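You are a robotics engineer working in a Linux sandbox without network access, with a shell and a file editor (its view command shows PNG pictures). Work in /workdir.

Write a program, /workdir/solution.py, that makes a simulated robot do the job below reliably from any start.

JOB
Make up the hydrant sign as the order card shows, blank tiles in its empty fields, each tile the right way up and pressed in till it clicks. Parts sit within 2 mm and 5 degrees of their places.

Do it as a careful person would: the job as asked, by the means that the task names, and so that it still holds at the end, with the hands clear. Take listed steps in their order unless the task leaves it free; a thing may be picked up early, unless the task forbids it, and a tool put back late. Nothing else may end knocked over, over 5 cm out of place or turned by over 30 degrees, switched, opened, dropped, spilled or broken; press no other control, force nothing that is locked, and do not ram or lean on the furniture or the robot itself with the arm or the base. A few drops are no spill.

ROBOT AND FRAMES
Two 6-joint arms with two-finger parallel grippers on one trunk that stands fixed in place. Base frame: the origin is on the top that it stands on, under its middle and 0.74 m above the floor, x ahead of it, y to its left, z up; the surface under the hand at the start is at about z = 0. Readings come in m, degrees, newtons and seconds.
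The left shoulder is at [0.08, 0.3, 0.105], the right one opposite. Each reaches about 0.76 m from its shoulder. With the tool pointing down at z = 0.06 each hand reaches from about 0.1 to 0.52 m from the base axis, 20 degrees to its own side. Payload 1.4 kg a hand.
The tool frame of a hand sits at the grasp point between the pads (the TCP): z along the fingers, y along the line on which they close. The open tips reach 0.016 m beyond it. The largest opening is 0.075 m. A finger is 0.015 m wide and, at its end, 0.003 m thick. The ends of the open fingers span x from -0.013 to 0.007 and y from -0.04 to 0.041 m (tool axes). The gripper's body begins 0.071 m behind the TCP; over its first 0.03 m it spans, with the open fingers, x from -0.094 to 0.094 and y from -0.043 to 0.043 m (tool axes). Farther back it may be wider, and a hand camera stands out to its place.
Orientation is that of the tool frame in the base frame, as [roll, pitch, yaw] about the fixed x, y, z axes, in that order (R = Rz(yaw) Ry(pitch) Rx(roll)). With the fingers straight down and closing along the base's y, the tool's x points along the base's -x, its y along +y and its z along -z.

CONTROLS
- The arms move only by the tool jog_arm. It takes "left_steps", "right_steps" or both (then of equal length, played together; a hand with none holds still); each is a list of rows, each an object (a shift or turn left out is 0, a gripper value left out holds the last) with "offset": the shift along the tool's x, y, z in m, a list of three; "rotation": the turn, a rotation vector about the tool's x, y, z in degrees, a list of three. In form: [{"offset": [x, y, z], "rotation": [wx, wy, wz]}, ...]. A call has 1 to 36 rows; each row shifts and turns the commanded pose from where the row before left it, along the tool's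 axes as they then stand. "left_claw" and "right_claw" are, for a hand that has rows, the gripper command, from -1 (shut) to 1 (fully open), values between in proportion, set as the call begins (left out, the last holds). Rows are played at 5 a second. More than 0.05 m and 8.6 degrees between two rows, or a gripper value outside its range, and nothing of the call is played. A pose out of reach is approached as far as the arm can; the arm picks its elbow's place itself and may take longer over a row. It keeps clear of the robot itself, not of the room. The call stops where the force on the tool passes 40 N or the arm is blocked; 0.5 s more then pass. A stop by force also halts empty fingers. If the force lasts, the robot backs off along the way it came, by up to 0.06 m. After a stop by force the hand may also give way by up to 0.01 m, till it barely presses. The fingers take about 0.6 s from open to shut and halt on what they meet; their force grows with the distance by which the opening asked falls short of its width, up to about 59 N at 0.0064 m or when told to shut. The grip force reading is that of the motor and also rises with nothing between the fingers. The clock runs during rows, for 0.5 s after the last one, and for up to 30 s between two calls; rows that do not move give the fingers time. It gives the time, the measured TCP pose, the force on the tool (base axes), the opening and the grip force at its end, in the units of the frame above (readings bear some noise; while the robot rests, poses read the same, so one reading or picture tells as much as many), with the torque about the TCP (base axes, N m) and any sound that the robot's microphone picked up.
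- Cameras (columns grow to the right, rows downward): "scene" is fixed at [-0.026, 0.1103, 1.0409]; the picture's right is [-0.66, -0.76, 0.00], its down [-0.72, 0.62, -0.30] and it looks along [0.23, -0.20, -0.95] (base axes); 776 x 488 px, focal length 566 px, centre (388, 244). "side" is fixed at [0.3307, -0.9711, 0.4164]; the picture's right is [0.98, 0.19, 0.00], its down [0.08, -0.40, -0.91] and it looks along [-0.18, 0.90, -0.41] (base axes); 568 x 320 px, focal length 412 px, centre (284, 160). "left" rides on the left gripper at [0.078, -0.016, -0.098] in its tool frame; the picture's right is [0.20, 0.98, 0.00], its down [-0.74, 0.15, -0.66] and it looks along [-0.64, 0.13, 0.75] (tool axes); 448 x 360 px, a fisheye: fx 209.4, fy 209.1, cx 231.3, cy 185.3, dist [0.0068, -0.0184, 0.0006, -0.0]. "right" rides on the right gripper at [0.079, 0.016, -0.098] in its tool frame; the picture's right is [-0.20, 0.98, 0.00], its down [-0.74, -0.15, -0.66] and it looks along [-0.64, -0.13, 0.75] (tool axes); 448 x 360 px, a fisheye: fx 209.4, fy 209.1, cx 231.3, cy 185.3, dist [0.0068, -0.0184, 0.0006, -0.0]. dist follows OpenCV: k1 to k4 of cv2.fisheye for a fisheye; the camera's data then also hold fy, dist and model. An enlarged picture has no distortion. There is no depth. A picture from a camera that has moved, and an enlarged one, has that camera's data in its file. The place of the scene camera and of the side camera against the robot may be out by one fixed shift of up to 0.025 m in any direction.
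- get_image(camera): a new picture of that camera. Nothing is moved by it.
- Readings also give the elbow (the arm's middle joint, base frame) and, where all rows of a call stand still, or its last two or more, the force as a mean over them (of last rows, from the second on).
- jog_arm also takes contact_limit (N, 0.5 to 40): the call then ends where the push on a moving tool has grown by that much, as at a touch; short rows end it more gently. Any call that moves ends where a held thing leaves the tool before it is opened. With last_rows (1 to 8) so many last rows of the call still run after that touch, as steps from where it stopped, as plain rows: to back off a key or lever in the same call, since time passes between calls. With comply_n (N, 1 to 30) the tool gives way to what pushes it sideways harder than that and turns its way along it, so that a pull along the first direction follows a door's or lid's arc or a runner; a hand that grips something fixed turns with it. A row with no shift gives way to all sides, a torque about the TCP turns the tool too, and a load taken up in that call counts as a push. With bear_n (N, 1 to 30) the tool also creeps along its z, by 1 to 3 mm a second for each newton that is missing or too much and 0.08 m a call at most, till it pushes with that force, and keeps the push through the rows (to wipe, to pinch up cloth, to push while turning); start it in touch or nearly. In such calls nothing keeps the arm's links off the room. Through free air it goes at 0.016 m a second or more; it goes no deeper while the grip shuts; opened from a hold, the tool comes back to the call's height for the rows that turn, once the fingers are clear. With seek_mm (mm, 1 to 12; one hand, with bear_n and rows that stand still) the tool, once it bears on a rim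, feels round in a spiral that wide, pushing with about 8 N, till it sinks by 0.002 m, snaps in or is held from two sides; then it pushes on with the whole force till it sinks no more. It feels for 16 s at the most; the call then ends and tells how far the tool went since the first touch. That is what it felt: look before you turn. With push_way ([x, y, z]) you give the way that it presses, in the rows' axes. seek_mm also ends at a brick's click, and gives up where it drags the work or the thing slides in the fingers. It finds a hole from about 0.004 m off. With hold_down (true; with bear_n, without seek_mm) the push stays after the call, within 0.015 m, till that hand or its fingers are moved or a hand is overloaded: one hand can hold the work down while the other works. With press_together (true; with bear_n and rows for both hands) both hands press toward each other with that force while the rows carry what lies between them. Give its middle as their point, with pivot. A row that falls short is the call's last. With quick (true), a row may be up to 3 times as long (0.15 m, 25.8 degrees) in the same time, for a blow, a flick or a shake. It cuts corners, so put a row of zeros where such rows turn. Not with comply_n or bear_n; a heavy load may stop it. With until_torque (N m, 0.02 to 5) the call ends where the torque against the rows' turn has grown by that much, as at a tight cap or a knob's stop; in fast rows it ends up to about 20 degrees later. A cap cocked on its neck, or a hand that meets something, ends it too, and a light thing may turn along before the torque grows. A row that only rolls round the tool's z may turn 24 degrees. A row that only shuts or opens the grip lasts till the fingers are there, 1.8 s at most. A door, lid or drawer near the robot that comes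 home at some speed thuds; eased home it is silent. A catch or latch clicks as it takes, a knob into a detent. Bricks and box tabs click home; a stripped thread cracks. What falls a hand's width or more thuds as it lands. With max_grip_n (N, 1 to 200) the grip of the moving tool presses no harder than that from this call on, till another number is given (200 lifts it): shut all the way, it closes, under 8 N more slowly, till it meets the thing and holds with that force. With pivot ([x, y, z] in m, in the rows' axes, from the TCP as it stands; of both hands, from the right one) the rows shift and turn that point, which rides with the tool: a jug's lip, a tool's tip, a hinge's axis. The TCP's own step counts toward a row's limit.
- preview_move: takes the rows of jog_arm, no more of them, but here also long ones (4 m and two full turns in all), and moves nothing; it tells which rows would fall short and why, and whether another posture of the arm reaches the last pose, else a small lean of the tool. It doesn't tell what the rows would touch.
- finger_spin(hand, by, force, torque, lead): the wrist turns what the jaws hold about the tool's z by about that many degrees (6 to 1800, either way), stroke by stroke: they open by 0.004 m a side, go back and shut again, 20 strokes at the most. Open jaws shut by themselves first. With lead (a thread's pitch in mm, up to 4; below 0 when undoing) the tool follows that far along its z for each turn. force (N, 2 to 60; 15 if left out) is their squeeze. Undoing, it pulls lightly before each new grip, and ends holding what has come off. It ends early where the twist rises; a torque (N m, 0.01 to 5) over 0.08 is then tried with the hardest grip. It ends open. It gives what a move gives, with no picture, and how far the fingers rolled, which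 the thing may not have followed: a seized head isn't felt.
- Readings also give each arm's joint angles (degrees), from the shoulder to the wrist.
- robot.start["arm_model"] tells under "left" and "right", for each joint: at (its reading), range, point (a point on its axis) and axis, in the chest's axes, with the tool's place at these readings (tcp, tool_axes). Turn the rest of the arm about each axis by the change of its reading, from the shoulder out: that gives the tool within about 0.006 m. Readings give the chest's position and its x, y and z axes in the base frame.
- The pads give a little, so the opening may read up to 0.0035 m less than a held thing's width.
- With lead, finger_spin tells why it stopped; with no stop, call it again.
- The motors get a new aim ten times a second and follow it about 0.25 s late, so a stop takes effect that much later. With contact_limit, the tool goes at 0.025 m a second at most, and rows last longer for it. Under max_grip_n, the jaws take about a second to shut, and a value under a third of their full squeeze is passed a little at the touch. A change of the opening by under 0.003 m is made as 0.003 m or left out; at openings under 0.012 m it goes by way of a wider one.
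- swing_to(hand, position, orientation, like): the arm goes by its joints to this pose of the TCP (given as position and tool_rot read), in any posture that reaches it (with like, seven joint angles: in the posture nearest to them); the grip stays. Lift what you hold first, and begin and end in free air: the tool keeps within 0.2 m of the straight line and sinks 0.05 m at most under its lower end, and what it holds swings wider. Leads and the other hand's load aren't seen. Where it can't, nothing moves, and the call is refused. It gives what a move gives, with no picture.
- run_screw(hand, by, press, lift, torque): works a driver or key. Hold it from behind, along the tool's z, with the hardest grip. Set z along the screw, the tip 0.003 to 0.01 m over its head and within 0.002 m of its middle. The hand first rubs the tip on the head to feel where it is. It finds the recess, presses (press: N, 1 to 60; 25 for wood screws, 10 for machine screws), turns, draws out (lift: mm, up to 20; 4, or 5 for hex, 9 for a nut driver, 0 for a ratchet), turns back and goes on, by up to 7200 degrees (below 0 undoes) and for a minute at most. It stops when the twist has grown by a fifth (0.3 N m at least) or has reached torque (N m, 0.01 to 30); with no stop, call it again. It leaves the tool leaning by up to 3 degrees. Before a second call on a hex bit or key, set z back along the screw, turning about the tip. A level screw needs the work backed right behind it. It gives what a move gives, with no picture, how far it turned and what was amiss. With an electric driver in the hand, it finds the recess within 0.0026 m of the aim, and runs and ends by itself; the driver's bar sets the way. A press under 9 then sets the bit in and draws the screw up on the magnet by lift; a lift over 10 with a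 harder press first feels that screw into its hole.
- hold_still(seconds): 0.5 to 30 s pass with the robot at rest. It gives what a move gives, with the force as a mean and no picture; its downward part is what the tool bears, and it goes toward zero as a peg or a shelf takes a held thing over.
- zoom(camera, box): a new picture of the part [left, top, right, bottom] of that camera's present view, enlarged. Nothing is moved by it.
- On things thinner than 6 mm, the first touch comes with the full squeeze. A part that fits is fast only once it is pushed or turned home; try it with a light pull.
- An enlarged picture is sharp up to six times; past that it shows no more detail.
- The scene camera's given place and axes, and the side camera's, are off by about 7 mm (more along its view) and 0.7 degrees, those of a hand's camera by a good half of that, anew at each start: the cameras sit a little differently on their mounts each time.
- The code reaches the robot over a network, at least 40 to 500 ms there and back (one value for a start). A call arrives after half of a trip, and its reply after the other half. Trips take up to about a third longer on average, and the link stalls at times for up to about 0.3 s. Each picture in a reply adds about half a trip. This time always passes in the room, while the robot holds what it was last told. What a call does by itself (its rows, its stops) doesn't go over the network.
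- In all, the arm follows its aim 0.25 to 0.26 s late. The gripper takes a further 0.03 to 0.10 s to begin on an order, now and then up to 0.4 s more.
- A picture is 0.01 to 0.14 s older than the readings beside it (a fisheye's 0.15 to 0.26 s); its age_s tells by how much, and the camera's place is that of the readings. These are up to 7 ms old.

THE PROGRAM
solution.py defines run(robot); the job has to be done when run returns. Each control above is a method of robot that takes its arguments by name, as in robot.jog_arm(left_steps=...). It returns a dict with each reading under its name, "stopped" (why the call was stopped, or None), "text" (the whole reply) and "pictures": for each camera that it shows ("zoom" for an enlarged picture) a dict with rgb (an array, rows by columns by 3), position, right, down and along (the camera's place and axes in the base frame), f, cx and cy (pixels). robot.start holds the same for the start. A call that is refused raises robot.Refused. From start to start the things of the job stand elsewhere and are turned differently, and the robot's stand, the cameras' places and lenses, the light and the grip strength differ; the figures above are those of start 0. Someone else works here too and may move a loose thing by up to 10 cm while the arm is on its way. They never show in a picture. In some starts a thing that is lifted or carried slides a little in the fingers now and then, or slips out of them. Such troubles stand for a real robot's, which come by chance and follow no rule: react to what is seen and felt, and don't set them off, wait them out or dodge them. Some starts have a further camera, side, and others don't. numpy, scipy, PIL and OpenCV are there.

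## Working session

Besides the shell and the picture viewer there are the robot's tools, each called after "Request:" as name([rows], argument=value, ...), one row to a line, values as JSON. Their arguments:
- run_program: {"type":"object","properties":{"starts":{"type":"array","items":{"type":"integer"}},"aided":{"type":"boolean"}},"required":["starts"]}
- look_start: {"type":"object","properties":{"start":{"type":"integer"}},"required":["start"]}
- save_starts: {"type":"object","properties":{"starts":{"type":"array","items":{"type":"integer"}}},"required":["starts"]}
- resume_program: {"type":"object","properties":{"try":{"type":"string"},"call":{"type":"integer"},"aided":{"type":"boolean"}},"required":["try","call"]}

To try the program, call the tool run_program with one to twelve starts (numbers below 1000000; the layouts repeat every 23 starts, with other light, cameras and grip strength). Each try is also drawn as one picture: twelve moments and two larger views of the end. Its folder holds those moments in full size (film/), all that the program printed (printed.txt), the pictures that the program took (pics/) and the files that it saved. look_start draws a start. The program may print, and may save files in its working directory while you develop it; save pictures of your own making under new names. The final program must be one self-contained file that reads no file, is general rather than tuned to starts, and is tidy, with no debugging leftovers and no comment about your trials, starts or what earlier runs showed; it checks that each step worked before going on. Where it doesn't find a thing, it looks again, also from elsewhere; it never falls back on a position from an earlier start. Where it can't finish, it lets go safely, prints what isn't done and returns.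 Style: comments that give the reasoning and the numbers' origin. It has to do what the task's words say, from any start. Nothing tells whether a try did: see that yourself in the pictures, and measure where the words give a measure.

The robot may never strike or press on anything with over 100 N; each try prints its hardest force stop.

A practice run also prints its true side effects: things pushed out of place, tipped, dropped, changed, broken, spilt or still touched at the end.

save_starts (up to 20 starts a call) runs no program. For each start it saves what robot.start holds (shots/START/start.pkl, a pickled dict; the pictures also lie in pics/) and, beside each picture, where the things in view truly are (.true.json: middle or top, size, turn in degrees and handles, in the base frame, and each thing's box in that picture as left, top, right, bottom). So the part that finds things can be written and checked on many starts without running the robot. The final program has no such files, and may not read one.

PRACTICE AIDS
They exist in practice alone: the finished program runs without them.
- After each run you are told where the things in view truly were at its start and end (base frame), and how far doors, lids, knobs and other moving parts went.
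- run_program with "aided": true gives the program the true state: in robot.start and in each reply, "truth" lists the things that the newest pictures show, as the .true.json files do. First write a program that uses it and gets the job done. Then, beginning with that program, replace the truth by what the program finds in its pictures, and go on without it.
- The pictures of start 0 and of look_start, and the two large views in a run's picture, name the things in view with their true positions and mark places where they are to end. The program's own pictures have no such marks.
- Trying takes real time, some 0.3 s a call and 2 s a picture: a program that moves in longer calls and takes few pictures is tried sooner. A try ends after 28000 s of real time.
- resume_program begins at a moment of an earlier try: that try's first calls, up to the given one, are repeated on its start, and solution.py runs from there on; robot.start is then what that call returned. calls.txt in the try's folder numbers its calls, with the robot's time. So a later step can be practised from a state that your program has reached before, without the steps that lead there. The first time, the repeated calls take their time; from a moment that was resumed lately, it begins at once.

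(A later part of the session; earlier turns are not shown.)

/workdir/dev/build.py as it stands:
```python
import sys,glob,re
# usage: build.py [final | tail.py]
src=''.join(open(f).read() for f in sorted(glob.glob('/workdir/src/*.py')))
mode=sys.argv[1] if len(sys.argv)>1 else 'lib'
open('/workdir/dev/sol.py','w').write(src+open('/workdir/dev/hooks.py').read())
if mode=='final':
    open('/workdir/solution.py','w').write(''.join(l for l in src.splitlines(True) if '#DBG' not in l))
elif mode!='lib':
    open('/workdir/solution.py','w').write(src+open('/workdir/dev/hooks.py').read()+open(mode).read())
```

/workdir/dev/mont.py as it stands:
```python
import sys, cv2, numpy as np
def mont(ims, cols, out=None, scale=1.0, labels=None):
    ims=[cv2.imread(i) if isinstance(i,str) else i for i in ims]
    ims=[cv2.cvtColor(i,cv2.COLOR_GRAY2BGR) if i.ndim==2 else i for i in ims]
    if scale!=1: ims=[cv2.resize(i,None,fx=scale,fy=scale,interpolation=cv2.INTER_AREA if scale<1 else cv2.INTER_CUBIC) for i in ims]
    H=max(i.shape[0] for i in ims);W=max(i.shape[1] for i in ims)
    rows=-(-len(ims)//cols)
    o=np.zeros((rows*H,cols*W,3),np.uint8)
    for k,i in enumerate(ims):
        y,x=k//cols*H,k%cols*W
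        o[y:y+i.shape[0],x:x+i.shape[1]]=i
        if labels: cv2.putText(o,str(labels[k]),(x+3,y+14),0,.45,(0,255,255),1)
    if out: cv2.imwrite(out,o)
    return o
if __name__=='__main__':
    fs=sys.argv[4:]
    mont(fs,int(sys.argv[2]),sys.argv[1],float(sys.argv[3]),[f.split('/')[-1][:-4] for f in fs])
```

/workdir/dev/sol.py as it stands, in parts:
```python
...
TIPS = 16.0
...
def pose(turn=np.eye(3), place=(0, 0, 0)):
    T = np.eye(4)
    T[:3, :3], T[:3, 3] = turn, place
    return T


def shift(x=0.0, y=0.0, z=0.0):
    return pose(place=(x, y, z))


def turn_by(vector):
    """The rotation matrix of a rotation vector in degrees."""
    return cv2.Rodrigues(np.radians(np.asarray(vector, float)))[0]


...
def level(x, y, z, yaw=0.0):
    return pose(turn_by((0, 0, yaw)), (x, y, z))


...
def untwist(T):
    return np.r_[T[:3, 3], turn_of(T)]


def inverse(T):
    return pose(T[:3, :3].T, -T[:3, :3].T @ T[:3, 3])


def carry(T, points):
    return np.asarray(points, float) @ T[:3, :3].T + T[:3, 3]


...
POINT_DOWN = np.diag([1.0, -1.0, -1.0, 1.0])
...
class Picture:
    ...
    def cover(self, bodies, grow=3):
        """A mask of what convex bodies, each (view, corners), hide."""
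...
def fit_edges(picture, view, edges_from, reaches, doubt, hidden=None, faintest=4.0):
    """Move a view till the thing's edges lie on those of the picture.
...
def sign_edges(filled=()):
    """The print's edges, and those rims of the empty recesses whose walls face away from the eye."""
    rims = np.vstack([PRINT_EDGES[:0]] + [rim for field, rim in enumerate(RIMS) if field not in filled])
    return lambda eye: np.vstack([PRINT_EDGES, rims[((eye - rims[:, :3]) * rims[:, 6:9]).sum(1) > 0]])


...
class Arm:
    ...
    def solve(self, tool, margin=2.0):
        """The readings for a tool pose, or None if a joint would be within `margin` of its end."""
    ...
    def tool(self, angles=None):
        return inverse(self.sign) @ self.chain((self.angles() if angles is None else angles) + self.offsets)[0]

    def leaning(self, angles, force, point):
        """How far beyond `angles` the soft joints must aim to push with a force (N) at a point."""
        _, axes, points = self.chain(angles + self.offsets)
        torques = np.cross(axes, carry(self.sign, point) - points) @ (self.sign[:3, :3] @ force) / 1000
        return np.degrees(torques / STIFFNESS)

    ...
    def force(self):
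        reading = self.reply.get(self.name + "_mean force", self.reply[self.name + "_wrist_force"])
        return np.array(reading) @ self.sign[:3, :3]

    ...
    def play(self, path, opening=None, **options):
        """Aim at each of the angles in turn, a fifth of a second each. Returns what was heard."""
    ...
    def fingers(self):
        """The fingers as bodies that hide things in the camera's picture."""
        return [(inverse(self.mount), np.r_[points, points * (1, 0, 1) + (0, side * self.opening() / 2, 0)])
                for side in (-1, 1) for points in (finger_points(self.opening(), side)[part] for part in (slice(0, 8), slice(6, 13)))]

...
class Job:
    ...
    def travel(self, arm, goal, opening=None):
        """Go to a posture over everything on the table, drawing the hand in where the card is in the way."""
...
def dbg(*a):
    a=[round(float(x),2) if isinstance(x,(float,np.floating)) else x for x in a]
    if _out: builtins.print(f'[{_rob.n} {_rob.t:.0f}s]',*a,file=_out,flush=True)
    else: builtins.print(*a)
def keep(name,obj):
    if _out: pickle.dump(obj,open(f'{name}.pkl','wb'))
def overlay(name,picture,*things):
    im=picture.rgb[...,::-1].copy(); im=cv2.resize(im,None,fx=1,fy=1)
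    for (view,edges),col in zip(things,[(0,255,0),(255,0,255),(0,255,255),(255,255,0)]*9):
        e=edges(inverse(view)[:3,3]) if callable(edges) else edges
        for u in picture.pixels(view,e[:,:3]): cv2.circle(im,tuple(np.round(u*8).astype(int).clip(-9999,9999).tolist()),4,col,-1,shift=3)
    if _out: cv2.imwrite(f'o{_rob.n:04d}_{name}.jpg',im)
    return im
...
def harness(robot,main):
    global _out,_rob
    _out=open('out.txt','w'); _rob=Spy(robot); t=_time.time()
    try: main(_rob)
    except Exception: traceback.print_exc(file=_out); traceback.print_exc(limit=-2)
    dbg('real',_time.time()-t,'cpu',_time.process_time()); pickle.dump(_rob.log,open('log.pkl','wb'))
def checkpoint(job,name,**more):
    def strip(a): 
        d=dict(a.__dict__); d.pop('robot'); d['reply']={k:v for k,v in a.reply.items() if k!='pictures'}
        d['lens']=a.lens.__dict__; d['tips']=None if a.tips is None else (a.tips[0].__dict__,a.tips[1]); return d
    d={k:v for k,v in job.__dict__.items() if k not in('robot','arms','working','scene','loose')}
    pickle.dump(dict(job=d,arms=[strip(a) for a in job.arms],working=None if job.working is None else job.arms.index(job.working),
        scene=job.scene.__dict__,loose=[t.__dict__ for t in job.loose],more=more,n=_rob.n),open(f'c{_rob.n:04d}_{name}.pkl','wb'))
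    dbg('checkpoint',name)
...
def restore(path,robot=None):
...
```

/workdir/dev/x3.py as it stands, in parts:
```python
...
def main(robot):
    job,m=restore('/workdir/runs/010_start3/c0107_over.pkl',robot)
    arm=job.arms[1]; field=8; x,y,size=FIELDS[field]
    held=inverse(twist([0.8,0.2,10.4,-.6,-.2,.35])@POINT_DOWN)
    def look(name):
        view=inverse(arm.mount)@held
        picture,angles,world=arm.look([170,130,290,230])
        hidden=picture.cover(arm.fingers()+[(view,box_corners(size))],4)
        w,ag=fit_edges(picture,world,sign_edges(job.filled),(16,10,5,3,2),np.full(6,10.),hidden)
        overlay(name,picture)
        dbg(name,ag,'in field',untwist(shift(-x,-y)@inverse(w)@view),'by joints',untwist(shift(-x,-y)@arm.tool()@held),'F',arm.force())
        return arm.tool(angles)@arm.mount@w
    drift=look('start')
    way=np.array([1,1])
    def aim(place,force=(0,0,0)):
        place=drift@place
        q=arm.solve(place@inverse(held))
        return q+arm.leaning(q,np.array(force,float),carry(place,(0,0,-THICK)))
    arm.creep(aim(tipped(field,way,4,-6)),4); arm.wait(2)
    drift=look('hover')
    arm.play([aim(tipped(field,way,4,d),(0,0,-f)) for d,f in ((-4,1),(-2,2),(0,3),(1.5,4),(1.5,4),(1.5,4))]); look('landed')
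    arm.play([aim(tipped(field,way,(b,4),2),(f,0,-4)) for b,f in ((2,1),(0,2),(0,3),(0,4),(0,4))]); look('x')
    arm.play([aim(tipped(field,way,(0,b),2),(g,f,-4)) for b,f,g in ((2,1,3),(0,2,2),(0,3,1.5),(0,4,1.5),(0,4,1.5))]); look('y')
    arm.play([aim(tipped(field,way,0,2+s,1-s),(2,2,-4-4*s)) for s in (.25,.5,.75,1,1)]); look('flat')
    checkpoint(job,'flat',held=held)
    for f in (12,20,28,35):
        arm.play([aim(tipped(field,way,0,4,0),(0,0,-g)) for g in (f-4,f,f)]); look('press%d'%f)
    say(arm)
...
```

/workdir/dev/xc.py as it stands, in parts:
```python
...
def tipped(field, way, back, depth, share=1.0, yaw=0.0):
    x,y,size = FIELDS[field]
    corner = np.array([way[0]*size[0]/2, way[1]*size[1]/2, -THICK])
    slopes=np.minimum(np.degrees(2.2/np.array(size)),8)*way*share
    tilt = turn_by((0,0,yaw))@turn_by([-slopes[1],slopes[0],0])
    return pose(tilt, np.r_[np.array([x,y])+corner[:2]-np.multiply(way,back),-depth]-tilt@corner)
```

Request:
resume_program(try="010_start3", call=107)

```text
start 3: the program ran to its end; ended at 175 s after 20 calls; force stops 0; side effects: sign tile9 is still touched; picture: runs/012_start3/film.png
truly, at the start (base frame, m): letter tile middle [0.238, -0.259, 0.005], turned -117.0 degrees; digit tile middle [0.173, 0.267, 0.005], turned -89.0 degrees; digit tile middle [0.449, -0.203, 0.005], turned -37.0 degrees; digit tile middle [0.19, 0.152, 0.005], turned -111.0 degrees; number tile middle [0.416, -0.308, 0.005], turned -6.0 degrees; digit tile middle [0.396, -0.377, 0.005], turned 51.0 degrees; digit tile middle [0.291, 0.17, 0.005], turned -81.0 degrees; comma tile middle [0.35, 0.309, 0.005], turned -83.0 degrees; digit tile middle [0.327, -0.256, 0.005], turned -88.0 degrees; blank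 tile middle [0.345, -0.206, 0.005], turned -95.0 degrees; blank tile middle [0.405, 0.228, 0.005], turned -72.0 degrees; narrow blank tile middle [0.15, -0.186, 0.005], turned -166.0 degrees; blank tile middle [0.169, 0.208, 0.005], turned -54.0 degrees; blank tile middle [0.447, 0.163, 0.005], turned -128.0 degrees; digit tile middle [0.318, 0.263, 0.005], turned -105.0 degrees; comma tile middle [0.198, -0.425, 0.005], turned 34.0 degrees
truly, at the end (base frame, m): letter tile middle [0.238, -0.259, 0.005], turned -117.0 degrees; digit tile middle [0.173, 0.267, 0.005], turned -89.0 degrees; digit tile middle [0.449, -0.203, 0.005], turned -37.0 degrees; digit tile middle [0.19, 0.152, 0.005], turned -111.0 degrees; number tile middle [0.416, -0.308, 0.005], turned -6.0 degrees; digit tile middle [0.396, -0.377, 0.005], turned 51.0 degrees; digit tile middle [0.291, 0.17, 0.005], turned -81.0 degrees; comma tile middle [0.35, 0.309, 0.005], turned -83.0 degrees; digit tile middle [0.313, -0.001, 0.02], turned -90.0 degrees; blank tile middle [0.405, 0.228, 0.005], turned -72.0 degrees; narrow blank tile middle [0.15, -0.186, 0.005], turned -166.0 degrees; blank tile middle [0.169, 0.208, 0.005], turned -54.0 degrees; blank tile middle [0.447, 0.163, 0.005], turned -128.0 degrees; digit tile middle [0.318, 0.263, 0.005], turned -105.0 degrees; comma tile middle [0.198, -0.425, 0.005], turned 34.0 degrees; digit tile middle [0.371, 0.173, 0.005], turned -90.0 degrees
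```

```bash
cd /workdir && cat runs/012_start3/out.txt | cut -c1-1500; python3 dev/mont.py view/a.png 4 1 runs/012_start3/o*.jpg
```

```text
[108 0s] start 0.99 in field [ 0.82 -0.17 15.3  -2.18 -1.66  1.4 ] by joints [ 0.55 -1.18 14.43 -2.32 -1.64  1.54] F [-0.59  0.71  0.7 ]
[109 155s] creep move [-1.53 -4.64  6.04 -6.08 -4.93 -0.02] lag [-0.28 -0.75 -0.08  0.13 -0.45 -0.03] miss [ 1.81 -0.5   3.03  0.03  0.17  0.17]
[111 156s] hover 0.98 in field [-2.34 -5.04 13.29 -3.67  4.6   0.06] by joints [-2.04 -4.08 12.95 -3.55  4.89 -0.14] F [-0.9   0.75 -0.17]
[113 159s] landed 0.96 in field [-3.86 -3.64  9.27 -3.28  5.09  0.08] by joints [-3.45 -3.33  7.97 -3.26  5.29 -0.06] F [-0.26 -0.4   3.2 ]
[115 161s] x 0.83 in field [ 0.94 -4.69  8.68 -3.27  4.31  0.06] by joints [ 3.97 -5.04  7.5  -3.67  4.01 -0.12] F [-5.39  0.97  5.  ]
[117 163s] y 0.82 in field [ 0.94 -2.1   8.7  -3.36  4.51  0.02] by joints [ 3.55  0.43  7.34 -3.09  4.34 -0.14] F [-0.67 -5.49  3.2 ]
[119 166s] flat 0.88 in field [ 0.53 -2.34  8.39 -1.06  0.34 -0.18] by joints [ 2.57 -0.87  6.28 -1.05  0.19 -0.3 ] F [ 0.77 -2.01  7.2 ]
[119 166s] checkpoint flat
[121 168s] press12 0.88 in field [ 0.54 -2.34  8.4  -1.1   0.27 -0.25] by joints [ 0.09 -3.    5.17 -1.25  0.48 -0.11] F [ 1.19 -1.02 11.4 ]
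[123 170s] press20 0.88 in field [ 0.54 -2.34  8.38 -1.1   0.27 -0.26] by joints [-0.42 -3.44  3.9  -1.44  0.57 -0.22] F [ 0.21  1.   20.3 ]
[125 172s] press28 0.88 in field [ 0.54 -2.34  8.35 -1.1   0.29 -0.28] by joints [-0.81 -3.55  2.33 -1.54  0.57 -0.22] F [ 1.2  -0.12 26.  ]
[127 174s] press35 0.5 in field [14.79 -2.37  8.21 -1.18  0.16 -0.1 ] by joints [ 1.08 -5.68 -3.54 -2.14 -0.03 -0.21] F [-1.09  1.11 31.  ]
[127 174s] time_s: 173.9 | left_position: [-0.0768, 0.5379, 0.1201] | left_tool_rot: [-180.0, 0.3, -59.9] | left_wrist_force: [0.1, -0.2, -0.3] | left_torque: [-0.03, -0.02, 0.0] | left_width: 0.0751 | left_grip_force: 0.1 | left_joint angles: [-119.9, 9.9, 0.0, 94.9, 75.0, 90.0, 0.2] | left_elbow: [0.028, 0.357, 0.365] | right_position: [0.2998, 0.0194, 0.0212] | right_tool_rot: [-178.7, 3.3, -89.3] | right_wrist_force: [1.1, 1.1, 31.0] | right_torque: [-0.08, 0.5, 0.04] | right_width: 0.0371 | right_grip_force: 50.8 | right_joint angles: [56.3, 35.9, 0.0, 80.5, 60.2, 89.2, -34.3] | right_elbow: [0.157, -0.155, 0.3192] | right joints allow a turn about the tool's z of: [160.0, -80.0] | chest position: [-0.0002, 0.0, 0.1049] | chest axes: [[1.0, 0.0, 0.0003], [0.0, 1.0, 0.0], [-0.0003, 0.0, 1.0]]
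[127 174s] real 22.69 cpu 0.87
```

View /workdir/view/a.png

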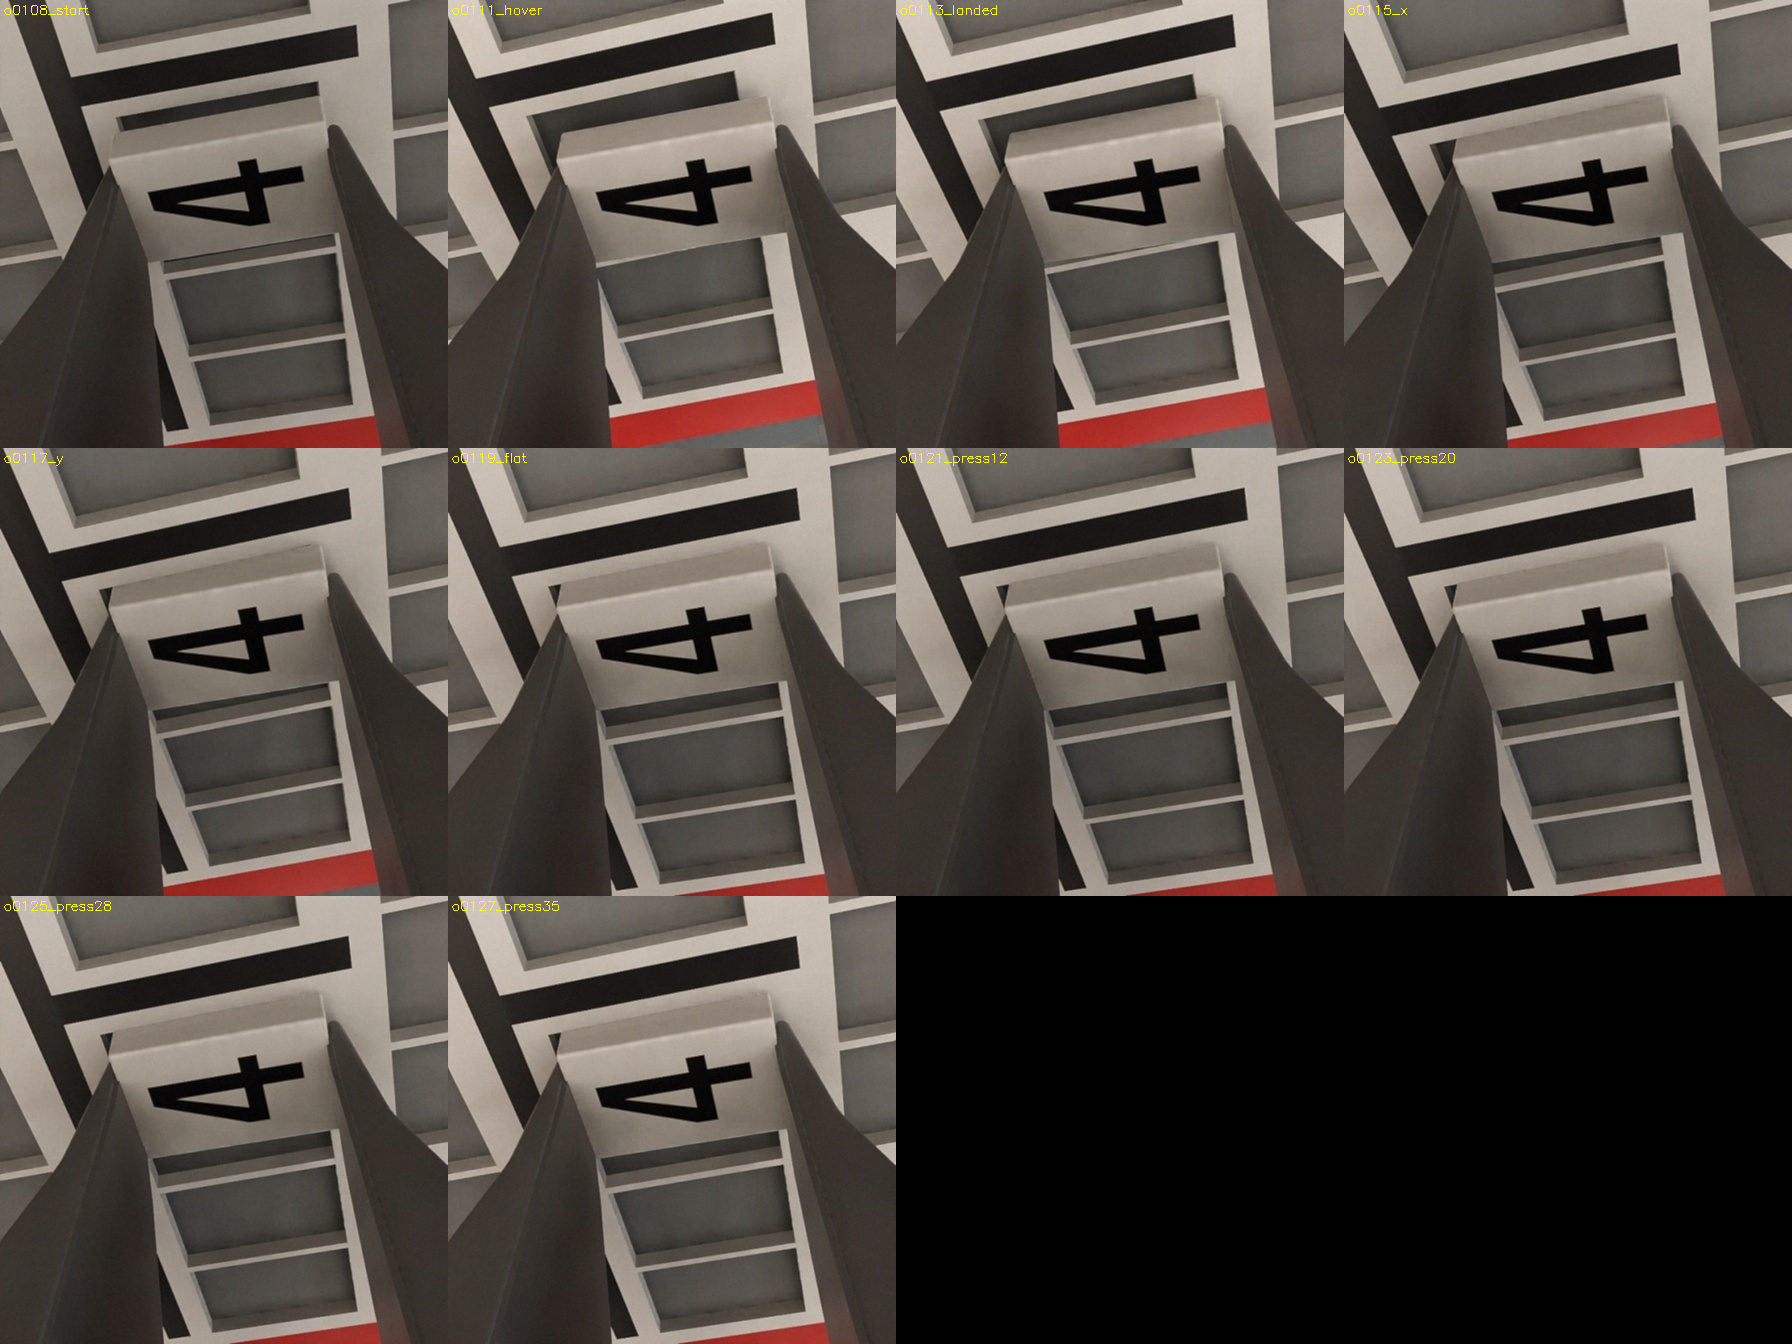

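```bash
cd /workdir && python3 - <<'E'
s=open('dev/x3.py').read()
a=s.index("    arm.play([aim(tipped(field,way,4,d)"); b=s.index("def run")
s=s[:a]+'''    arm.play([aim(tipped(field,way,4,d),(0,0,-f)) for d,f in ((-4,1),(-2,2),(0,3),(1.5,3),(1.5,3))]); look('landed')
    arm.play([aim(tipped(field,way,(4,0),2),(0,f,-3)) for f in (2,4,6,8,8)]); look('y')
    arm.play([aim(tipped(field,way,0,2),(f,g,-3)) for f,g in ((2,6),(4,4),(6,2),(8,1),(8,1))]); look('x')
    arm.play([aim(tipped(field,way,0,2),(g,f,-3)) for f,g in ((2,6),(4,4),(6,2),(8,1),(8,1))]); look('y')
    arm.play([aim(tipped(field,way,0,2+s,1-s),(2,2,-4-4*s)) for s in (.25,.5,.75,1,1)]); look('flat')
    checkpoint(job,'flat',held=held)
    for f in (12,20,28):
        arm.play([aim(tipped(field,way,0,4,0),(0,0,-g)) for g in (f-4,f,f)]); look('press%d'%f)
    arm.play([aim(tipped(field,way,0,4,0),(0,0,-g)) for g in (10,0,0)],46); look('open')
    arm.play([aim(tipped(field,way,0,d,0)) for d in (0,-10,-20,-20,-20)]); look('up')
'''+s[b:]
open('dev/x3.py','w').write(s)
E
python3 dev/build.py dev/x3.py
```

```text
(no output)
```

Request:
resume_program(try="010_start3", call=107)

```text
start 3: the program ran to its end; ended at 180 s after 24 calls; force stops 0; side effects: none; picture: runs/013_start3/film.png
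truly, at the start (base frame, m): letter tile middle [0.238, -0.259, 0.005], turned -117.0 degrees; digit tile middle [0.173, 0.267, 0.005], turned -89.0 degrees; digit tile middle [0.449, -0.203, 0.005], turned -37.0 degrees; digit tile middle [0.19, 0.152, 0.005], turned -111.0 degrees; number tile middle [0.416, -0.308, 0.005], turned -6.0 degrees; digit tile middle [0.396, -0.377, 0.005], turned 51.0 degrees; digit tile middle [0.291, 0.17, 0.005], turned -81.0 degrees; comma tile middle [0.35, 0.309, 0.005], turned -83.0 degrees; digit tile middle [0.327, -0.256, 0.005], turned -88.0 degrees; blank tile middle [0.345, -0.206, 0.005], turned -95.0 degrees; blank tile middle [0.405, 0.228, 0.005], turned -72.0 degrees; narrow blank tile middle [0.15, -0.186, 0.005], turned -166.0 degrees; blank tile middle [0.169, 0.208, 0.005], turned -54.0 degrees; blank tile middle [0.447, 0.163, 0.005], turned -128.0 degrees; digit tile middle [0.318, 0.263, 0.005], turned -105.0 degrees; comma tile middle [0.198, -0.425, 0.005], turned 34.0 degrees
truly, at the end (base frame, m): letter tile middle [0.238, -0.259, 0.005], turned -117.0 degrees; digit tile middle [0.173, 0.267, 0.005], turned -89.0 degrees; digit tile middle [0.449, -0.203, 0.005], turned -37.0 degrees; digit tile middle [0.19, 0.152, 0.005], turned -111.0 degrees; number tile middle [0.416, -0.308, 0.005], turned -6.0 degrees; digit tile middle [0.396, -0.377, 0.005], turned 51.0 degrees; digit tile middle [0.291, 0.17, 0.005], turned -81.0 degrees; comma tile middle [0.35, 0.309, 0.005], turned -83.0 degrees; digit tile middle [0.31, -0.001, 0.019], turned -90.0 degrees; blank tile middle [0.405, 0.228, 0.005], turned -72.0 degrees; narrow blank tile middle [0.15, -0.186, 0.005], turned -166.0 degrees; blank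 tile middle [0.169, 0.208, 0.005], turned -54.0 degrees; blank tile middle [0.447, 0.163, 0.005], turned -128.0 degrees; digit tile middle [0.318, 0.263, 0.005], turned -105.0 degrees; comma tile middle [0.198, -0.425, 0.005], turned 34.0 degrees; digit tile middle [0.371, 0.173, 0.005], turned -90.0 degrees
```

```bash
cd /workdir && cat runs/013_start3/out.txt | cut -c1-300; python3 dev/mont.py view/a.png 4 0.9 runs/013_start3/o*.jpg
```

```text
[108 0s] start 0.99 in field [ 0.82 -0.17 15.3  -2.18 -1.66  1.4 ] by joints [ 0.55 -1.18 14.43 -2.32 -1.64  1.54] F [-0.59  0.71  0.7 ]
[109 155s] creep move [-1.53 -4.64  6.04 -6.08 -4.93 -0.02] lag [-0.19 -1.02  0.53 -0.48 -0.41 -0.02] miss [ 1.9  -0.91  2.08 -0.17  0.36  0.27]
[111 156s] hover 0.96 in field [-2.18 -4.58 14.29 -3.86  4.49  0.05] by joints [-1.83 -3.73 13.85 -3.76  4.7  -0.13] F [-0.81  0.73 -0.13]
[113 158s] landed 0.95 in field [-3.36 -3.57  9.33 -3.49  4.9  -0.06] by joints [-3.35 -3.3   8.   -3.56  5.09 -0.15] F [0.4  0.19 3.2 ]
[115 161s] y 0.92 in field [-3.47 -1.98  9.34 -3.36  4.75  0.08] by joints [ 0.19  2.6   8.2  -2.69  4.43 -0.05] F [ 0.59 -8.81  1.9 ]
[117 163s] x 0.83 in field [ 1.01 -2.02  9.2  -3.49  4.07  0.02] by joints [ 5.64 -2.81  8.1  -3.97  3.53 -0.31] F [-7.82 -1.5   2.3 ]
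[119 166s] y 0.84 in field [ 1.02 -1.97  9.18 -3.47  4.16  0.02] by joints [ 4.72  2.27  8.37 -2.8   3.85 -0.13] F [-0.8  -7.49  3.3 ]
[121 168s] flat 0.87 in field [ 0.51 -2.33  8.45 -0.97  0.56 -0.35] by joints [ 2.52 -0.97  5.98 -0.94  0.48 -0.51] F [-0.32 -1.9   7.  ]
[121 168s] checkpoint flat
[123 170s] press12 0.88 in field [ 0.49 -2.35  8.41 -0.93  0.43 -0.32] by joints [-0.4  -3.45  5.32 -1.13  0.56 -0.21] F [ 0.49 -0.81 11.8 ]
[125 172s] press20 0.89 in field [ 0.48 -2.33  8.37 -1.05  0.38 -0.33] by joints [-0.15 -2.95  3.95 -1.34  0.67 -0.32] F [ 0.5  -0.31 19.8 ]
[127 174s] press28 0.85 in field [ 0.49 -2.33  8.34 -1.09  0.39 -0.35] by joints [-0.54 -3.99  2.13 -1.64  0.67 -0.22] F [ 1.1   0.09 26.5 ]
[129 176s] open 0.87 in field [-0.02 -7.8   6.55 -2.34  0.3  -0.55] by joints [ 1.18 -6.68  5.81 -2.22  0.26 -0.52] F [ 1.28 -1.42  2.1 ]
[131 179s] up 1.0 in field [-0.84 -2.03 22.71 -1.03 -0.21 -0.46] by joints [ 0.22 -1.55 22.39 -1.02 -0.25 -0.48] F [ 0.44 -0.27 -0.26]
[131 179s] real 27.88 cpu 0.89
```

View /workdir/view/a.png

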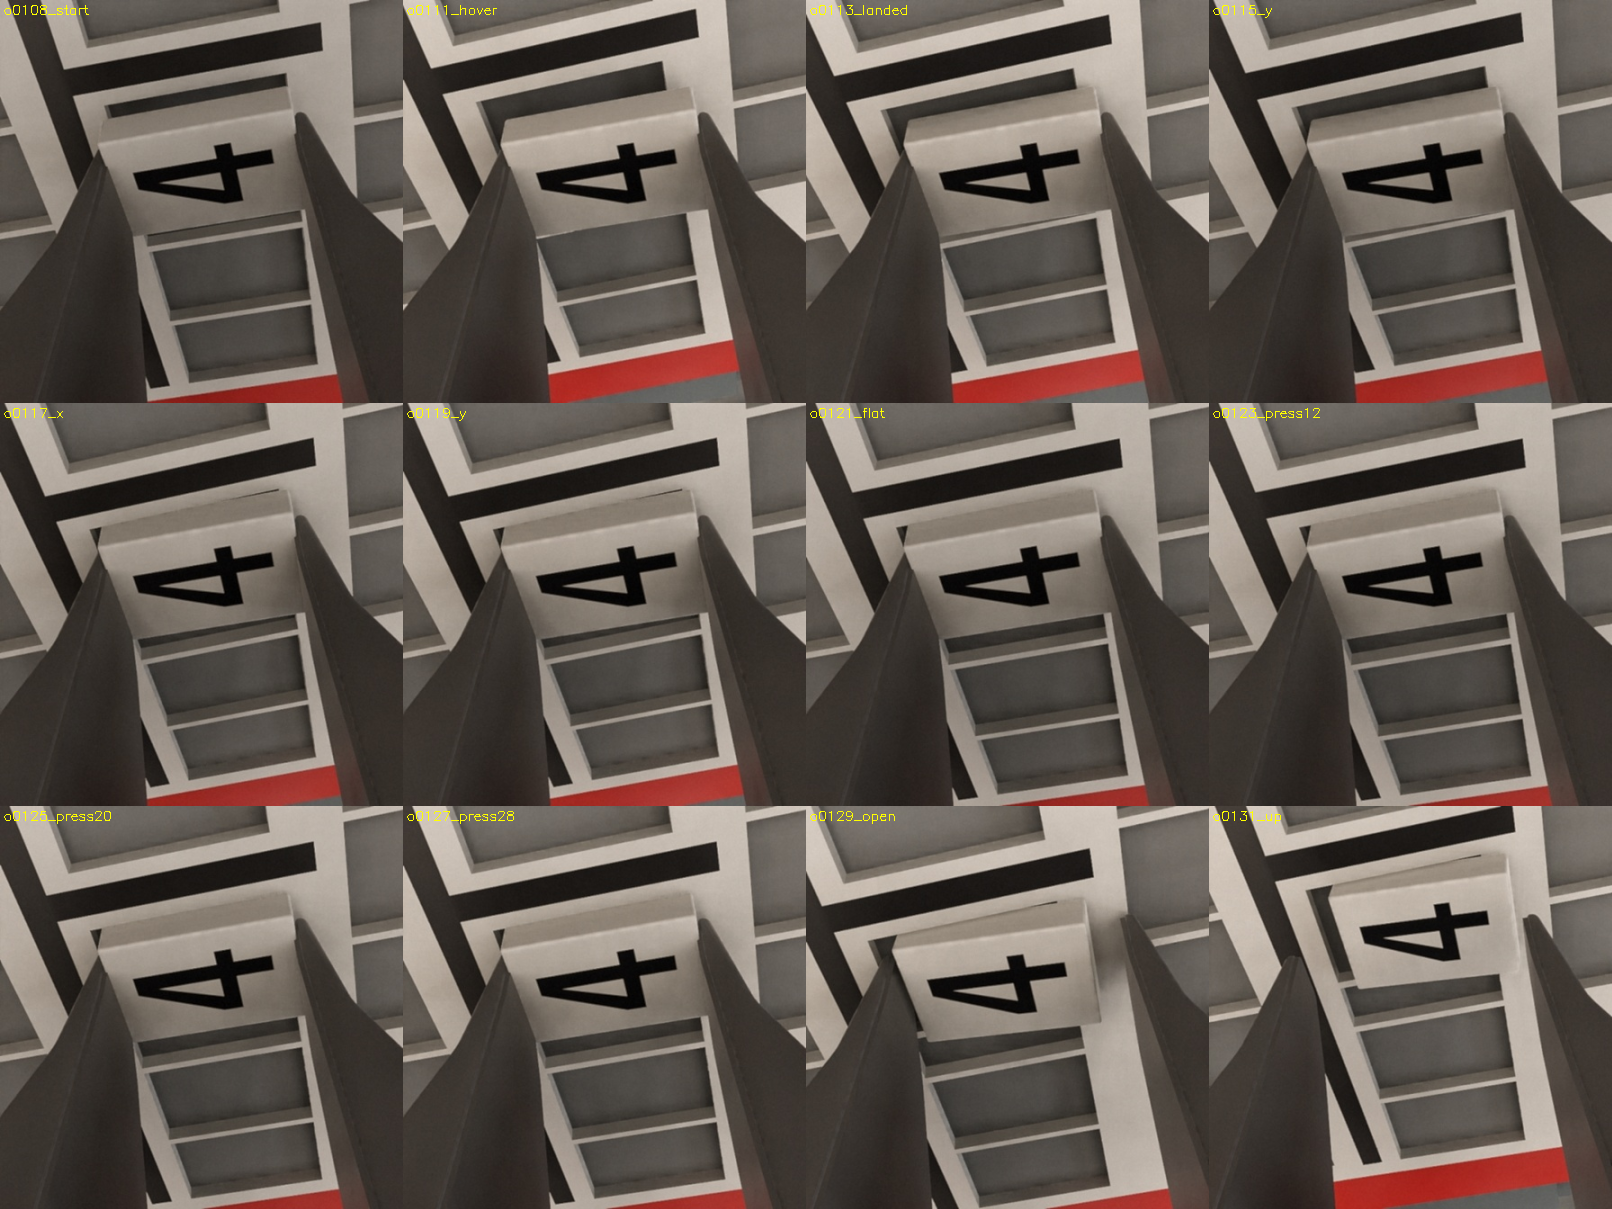

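```bash
cd /workdir && cat > dev/x4.py <<'E'
exec(open('/workdir/dev/xc.py').read())
def main(robot):
    job,m=restore('/workdir/runs/010_start3/c0089_prep.pkl',robot)
    out=[]
    for arm,side in ((job.arms[1],1),(job.arms[0],-1)):
      for opening,pitch,roll in ((0,0,0),(0,-12,0),(0,12,0),(37,0,0),(70,0,0),(70,0,5),(70,0,-5)):
        def aim(tips,f=0):
            T=level(side*(113 if opening>40 else 80),-58,tips,90-90*side)@POINT_DOWN@pose(turn_by((roll,pitch,0)))@shift(z=-TIPS)
            q=arm.solve(T); return q+arm.leaning(q,np.array([0,0,-f]),carry(T,(0,0,TIPS)))
        job.travel(arm,aim(25),opening)
        arm.play([aim(t,f) for t,f in ((20,0),(15,0),(12,0),(9,0),(6,0),(3,1),(2,3),(1,5),(1,5),(1,5),(1,5))])
        picture,angles,world=arm.look(arm.WIDE_BOX)
        w,ag=fit_edges(picture,world,sign_edges(),(12,6,3,2),np.full(6,100.),picture.cover(arm.fingers(),8))
        T=inverse(arm.mount@w)
        dbg(arm.name,opening,pitch,roll,'ag',ag,'tool',untwist(T@POINT_DOWN@level(0,0,0,90-90*side)),'tips z',carry(T,[(x,s*(arm.opening()/2+1),TIPS) for x in (7,-8) for s in (-1,1)])[:,2],'by joints',arm.tool()[2,3],'F',arm.force())
        picture,_,_=arm.look([150,110,320,230]); overlay('touch',picture)
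        out.append((arm.name,arm.opening(),T,picture.__dict__,arm.mount))
        arm.play([aim(t) for t in (5,15,25,25)])
    keep('touch',out)
def run(robot): harness(robot,main)
E
python3 dev/build.py dev/x4.py
```

```text
(no output)
```

Request:
resume_program(try="010_start3", call=89)

```text
start 3: the program ran to its end; ended at 259 s after 89 calls; force stops 0; side effects: none; picture: runs/014_start3/film.png
truly, at the start (base frame, m): letter tile middle [0.238, -0.259, 0.005], turned -117.0 degrees; digit tile middle [0.173, 0.267, 0.005], turned -89.0 degrees; digit tile middle [0.449, -0.203, 0.005], turned -37.0 degrees; digit tile middle [0.19, 0.152, 0.005], turned -111.0 degrees; number tile middle [0.416, -0.308, 0.005], turned -6.0 degrees; digit tile middle [0.396, -0.377, 0.005], turned 51.0 degrees; digit tile middle [0.291, 0.17, 0.005], turned -81.0 degrees; comma tile middle [0.35, 0.309, 0.005], turned -83.0 degrees; digit tile middle [0.327, -0.256, 0.005], turned -88.0 degrees; blank tile middle [0.345, -0.206, 0.005], turned -95.0 degrees; blank tile middle [0.405, 0.228, 0.005], turned -72.0 degrees; narrow blank tile middle [0.15, -0.186, 0.005], turned -166.0 degrees; blank tile middle [0.169, 0.208, 0.005], turned -54.0 degrees; blank tile middle [0.447, 0.163, 0.005], turned -128.0 degrees; digit tile middle [0.318, 0.263, 0.005], turned -105.0 degrees; comma tile middle [0.198, -0.425, 0.005], turned 34.0 degrees
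truly, at the end (base frame, m): letter tile middle [0.238, -0.259, 0.005], turned -117.0 degrees; digit tile middle [0.173, 0.267, 0.005], turned -89.0 degrees; digit tile middle [0.449, -0.203, 0.005], turned -37.0 degrees; digit tile middle [0.19, 0.152, 0.005], turned -111.0 degrees; number tile middle [0.416, -0.308, 0.005], turned -6.0 degrees; digit tile middle [0.396, -0.377, 0.005], turned 51.0 degrees; digit tile middle [0.291, 0.17, 0.005], turned -81.0 degrees; comma tile middle [0.35, 0.309, 0.005], turned -83.0 degrees; digit tile middle [0.327, -0.256, 0.005], turned -88.0 degrees; blank tile middle [0.345, -0.206, 0.005], turned -95.0 degrees; blank tile middle [0.405, 0.228, 0.005], turned -72.0 degrees; narrow blank tile middle [0.15, -0.186, 0.005], turned -166.0 degrees; blank tile middle [0.169, 0.208, 0.005], turned -54.0 degrees; blank tile middle [0.447, 0.163, 0.005], turned -128.0 degrees; digit tile middle [0.318, 0.263, 0.005], turned -105.0 degrees; comma tile middle [0.198, -0.425, 0.005], turned 34.0 degrees
```

```bash
cd /workdir && cat runs/014_start3/out.txt | cut -c1-300; python3 dev/mont.py view/a.png 4 0.9 $(ls runs/014_start3/o*.jpg | head -8)
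```

```text
[93 134s] right 0 0 0 ag 1.0 tool [ 77.12 -58.46  17.88   0.04   0.37   0.56] tips z [1.83 1.83 1.93 1.93] by joints 16.87 F [-0.01 -0.29  5.74]
[99 142s] right 0 -12 0 ag 1.0 tool [ 83.88 -59.52  18.76   0.13  11.66  -0.15] tips z [1.68 1.68 4.71 4.71] by joints 18.17 F [-1.1   0.05  6.32]
[105 151s] right 0 12 0 ag 1.0 tool [ 71.89 -55.6   18.88   0.26 -10.75  -0.06] tips z [4.48 4.47 1.68 1.67] by joints 18.03 F [-1.1   0.55  7.15]
[111 159s] right 37 0 0 ag 1.0 tool [ 78.26 -57.85  17.9    0.46  -0.04   0.19] tips z [2.06 1.75 2.05 1.74] by joints 17.09 F [-0.19  0.55  5.53]
[117 167s] right 70 0 0 ag 1.0 tool [109.83 -58.09  17.98   0.25   0.03   0.09] tips z [2.14 1.82 2.14 1.83] by joints 17.37 F [-0.69  1.01  5.68]
[123 175s] right 70 0 5 ag 1.0 tool [111.25 -59.33  20.99   4.85   0.6   -0.19] tips z [8.   1.94 8.16 2.1 ] by joints 20.16 F [-0.51  0.64  8.49]
[129 183s] right 70 0 -5 ag 1.0 tool [109.56 -55.31  20.76  -4.29   0.35  -0.06] tips z [2.08 7.45 2.17 7.54] by joints 19.52 F [-0.12 -0.67  6.75]
[140 207s] left 0 0 0 ag 1.0 tool [-79.66 -57.88  17.77   0.23   0.02   0.21] tips z [1.77 1.78 1.76 1.77] by joints 17.05 F [0.68 0.17 6.09]
[146 215s] left 0 -12 0 ag 1.0 tool [-84.29 -60.49  18.73   0.09 -11.46  -0.18] tips z [1.66 1.66 4.64 4.64] by joints 17.76 F [0.62 0.16 7.01]
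[152 224s] left 0 12 0 ag 1.0 tool [-72.23 -56.34  18.76   0.35  10.69   0.23] tips z [4.33 4.34 1.54 1.56] by joints 18.05 F [-0.24 -0.12  5.91]
[158 232s] left 37 0 0 ag 1.0 tool [-78.35 -59.11  17.84   0.47  -0.02   0.  ] tips z [1.68 2.   1.68 2.01] by joints 17.01 F [0.98 0.28 6.22]
[164 240s] left 70 0 0 ag 1.0 tool [-111.81  -58.92   18.25   -0.      0.14   -0.21] tips z [2.27 2.27 2.23 2.23] by joints 16.79 F [-0.15 -0.79  4.7 ]
[170 248s] left 70 0 5 ag 1.0 tool [-110.59  -56.07   21.03   -4.4    -0.12   -0.19] tips z [7.82 2.31 7.85 2.35] by joints 19.17 F [ 0.38 -1.08  7.02]
[176 256s] left 70 0 -5 ag 1.0 tool [-112.52  -60.28   21.04    4.76   -0.48   -0.1 ] tips z [2.06 8.02 2.19 8.14] by joints 19.94 F [0.54 0.89 7.6 ]
[178 259s] real 79.54 cpu 1.69
```

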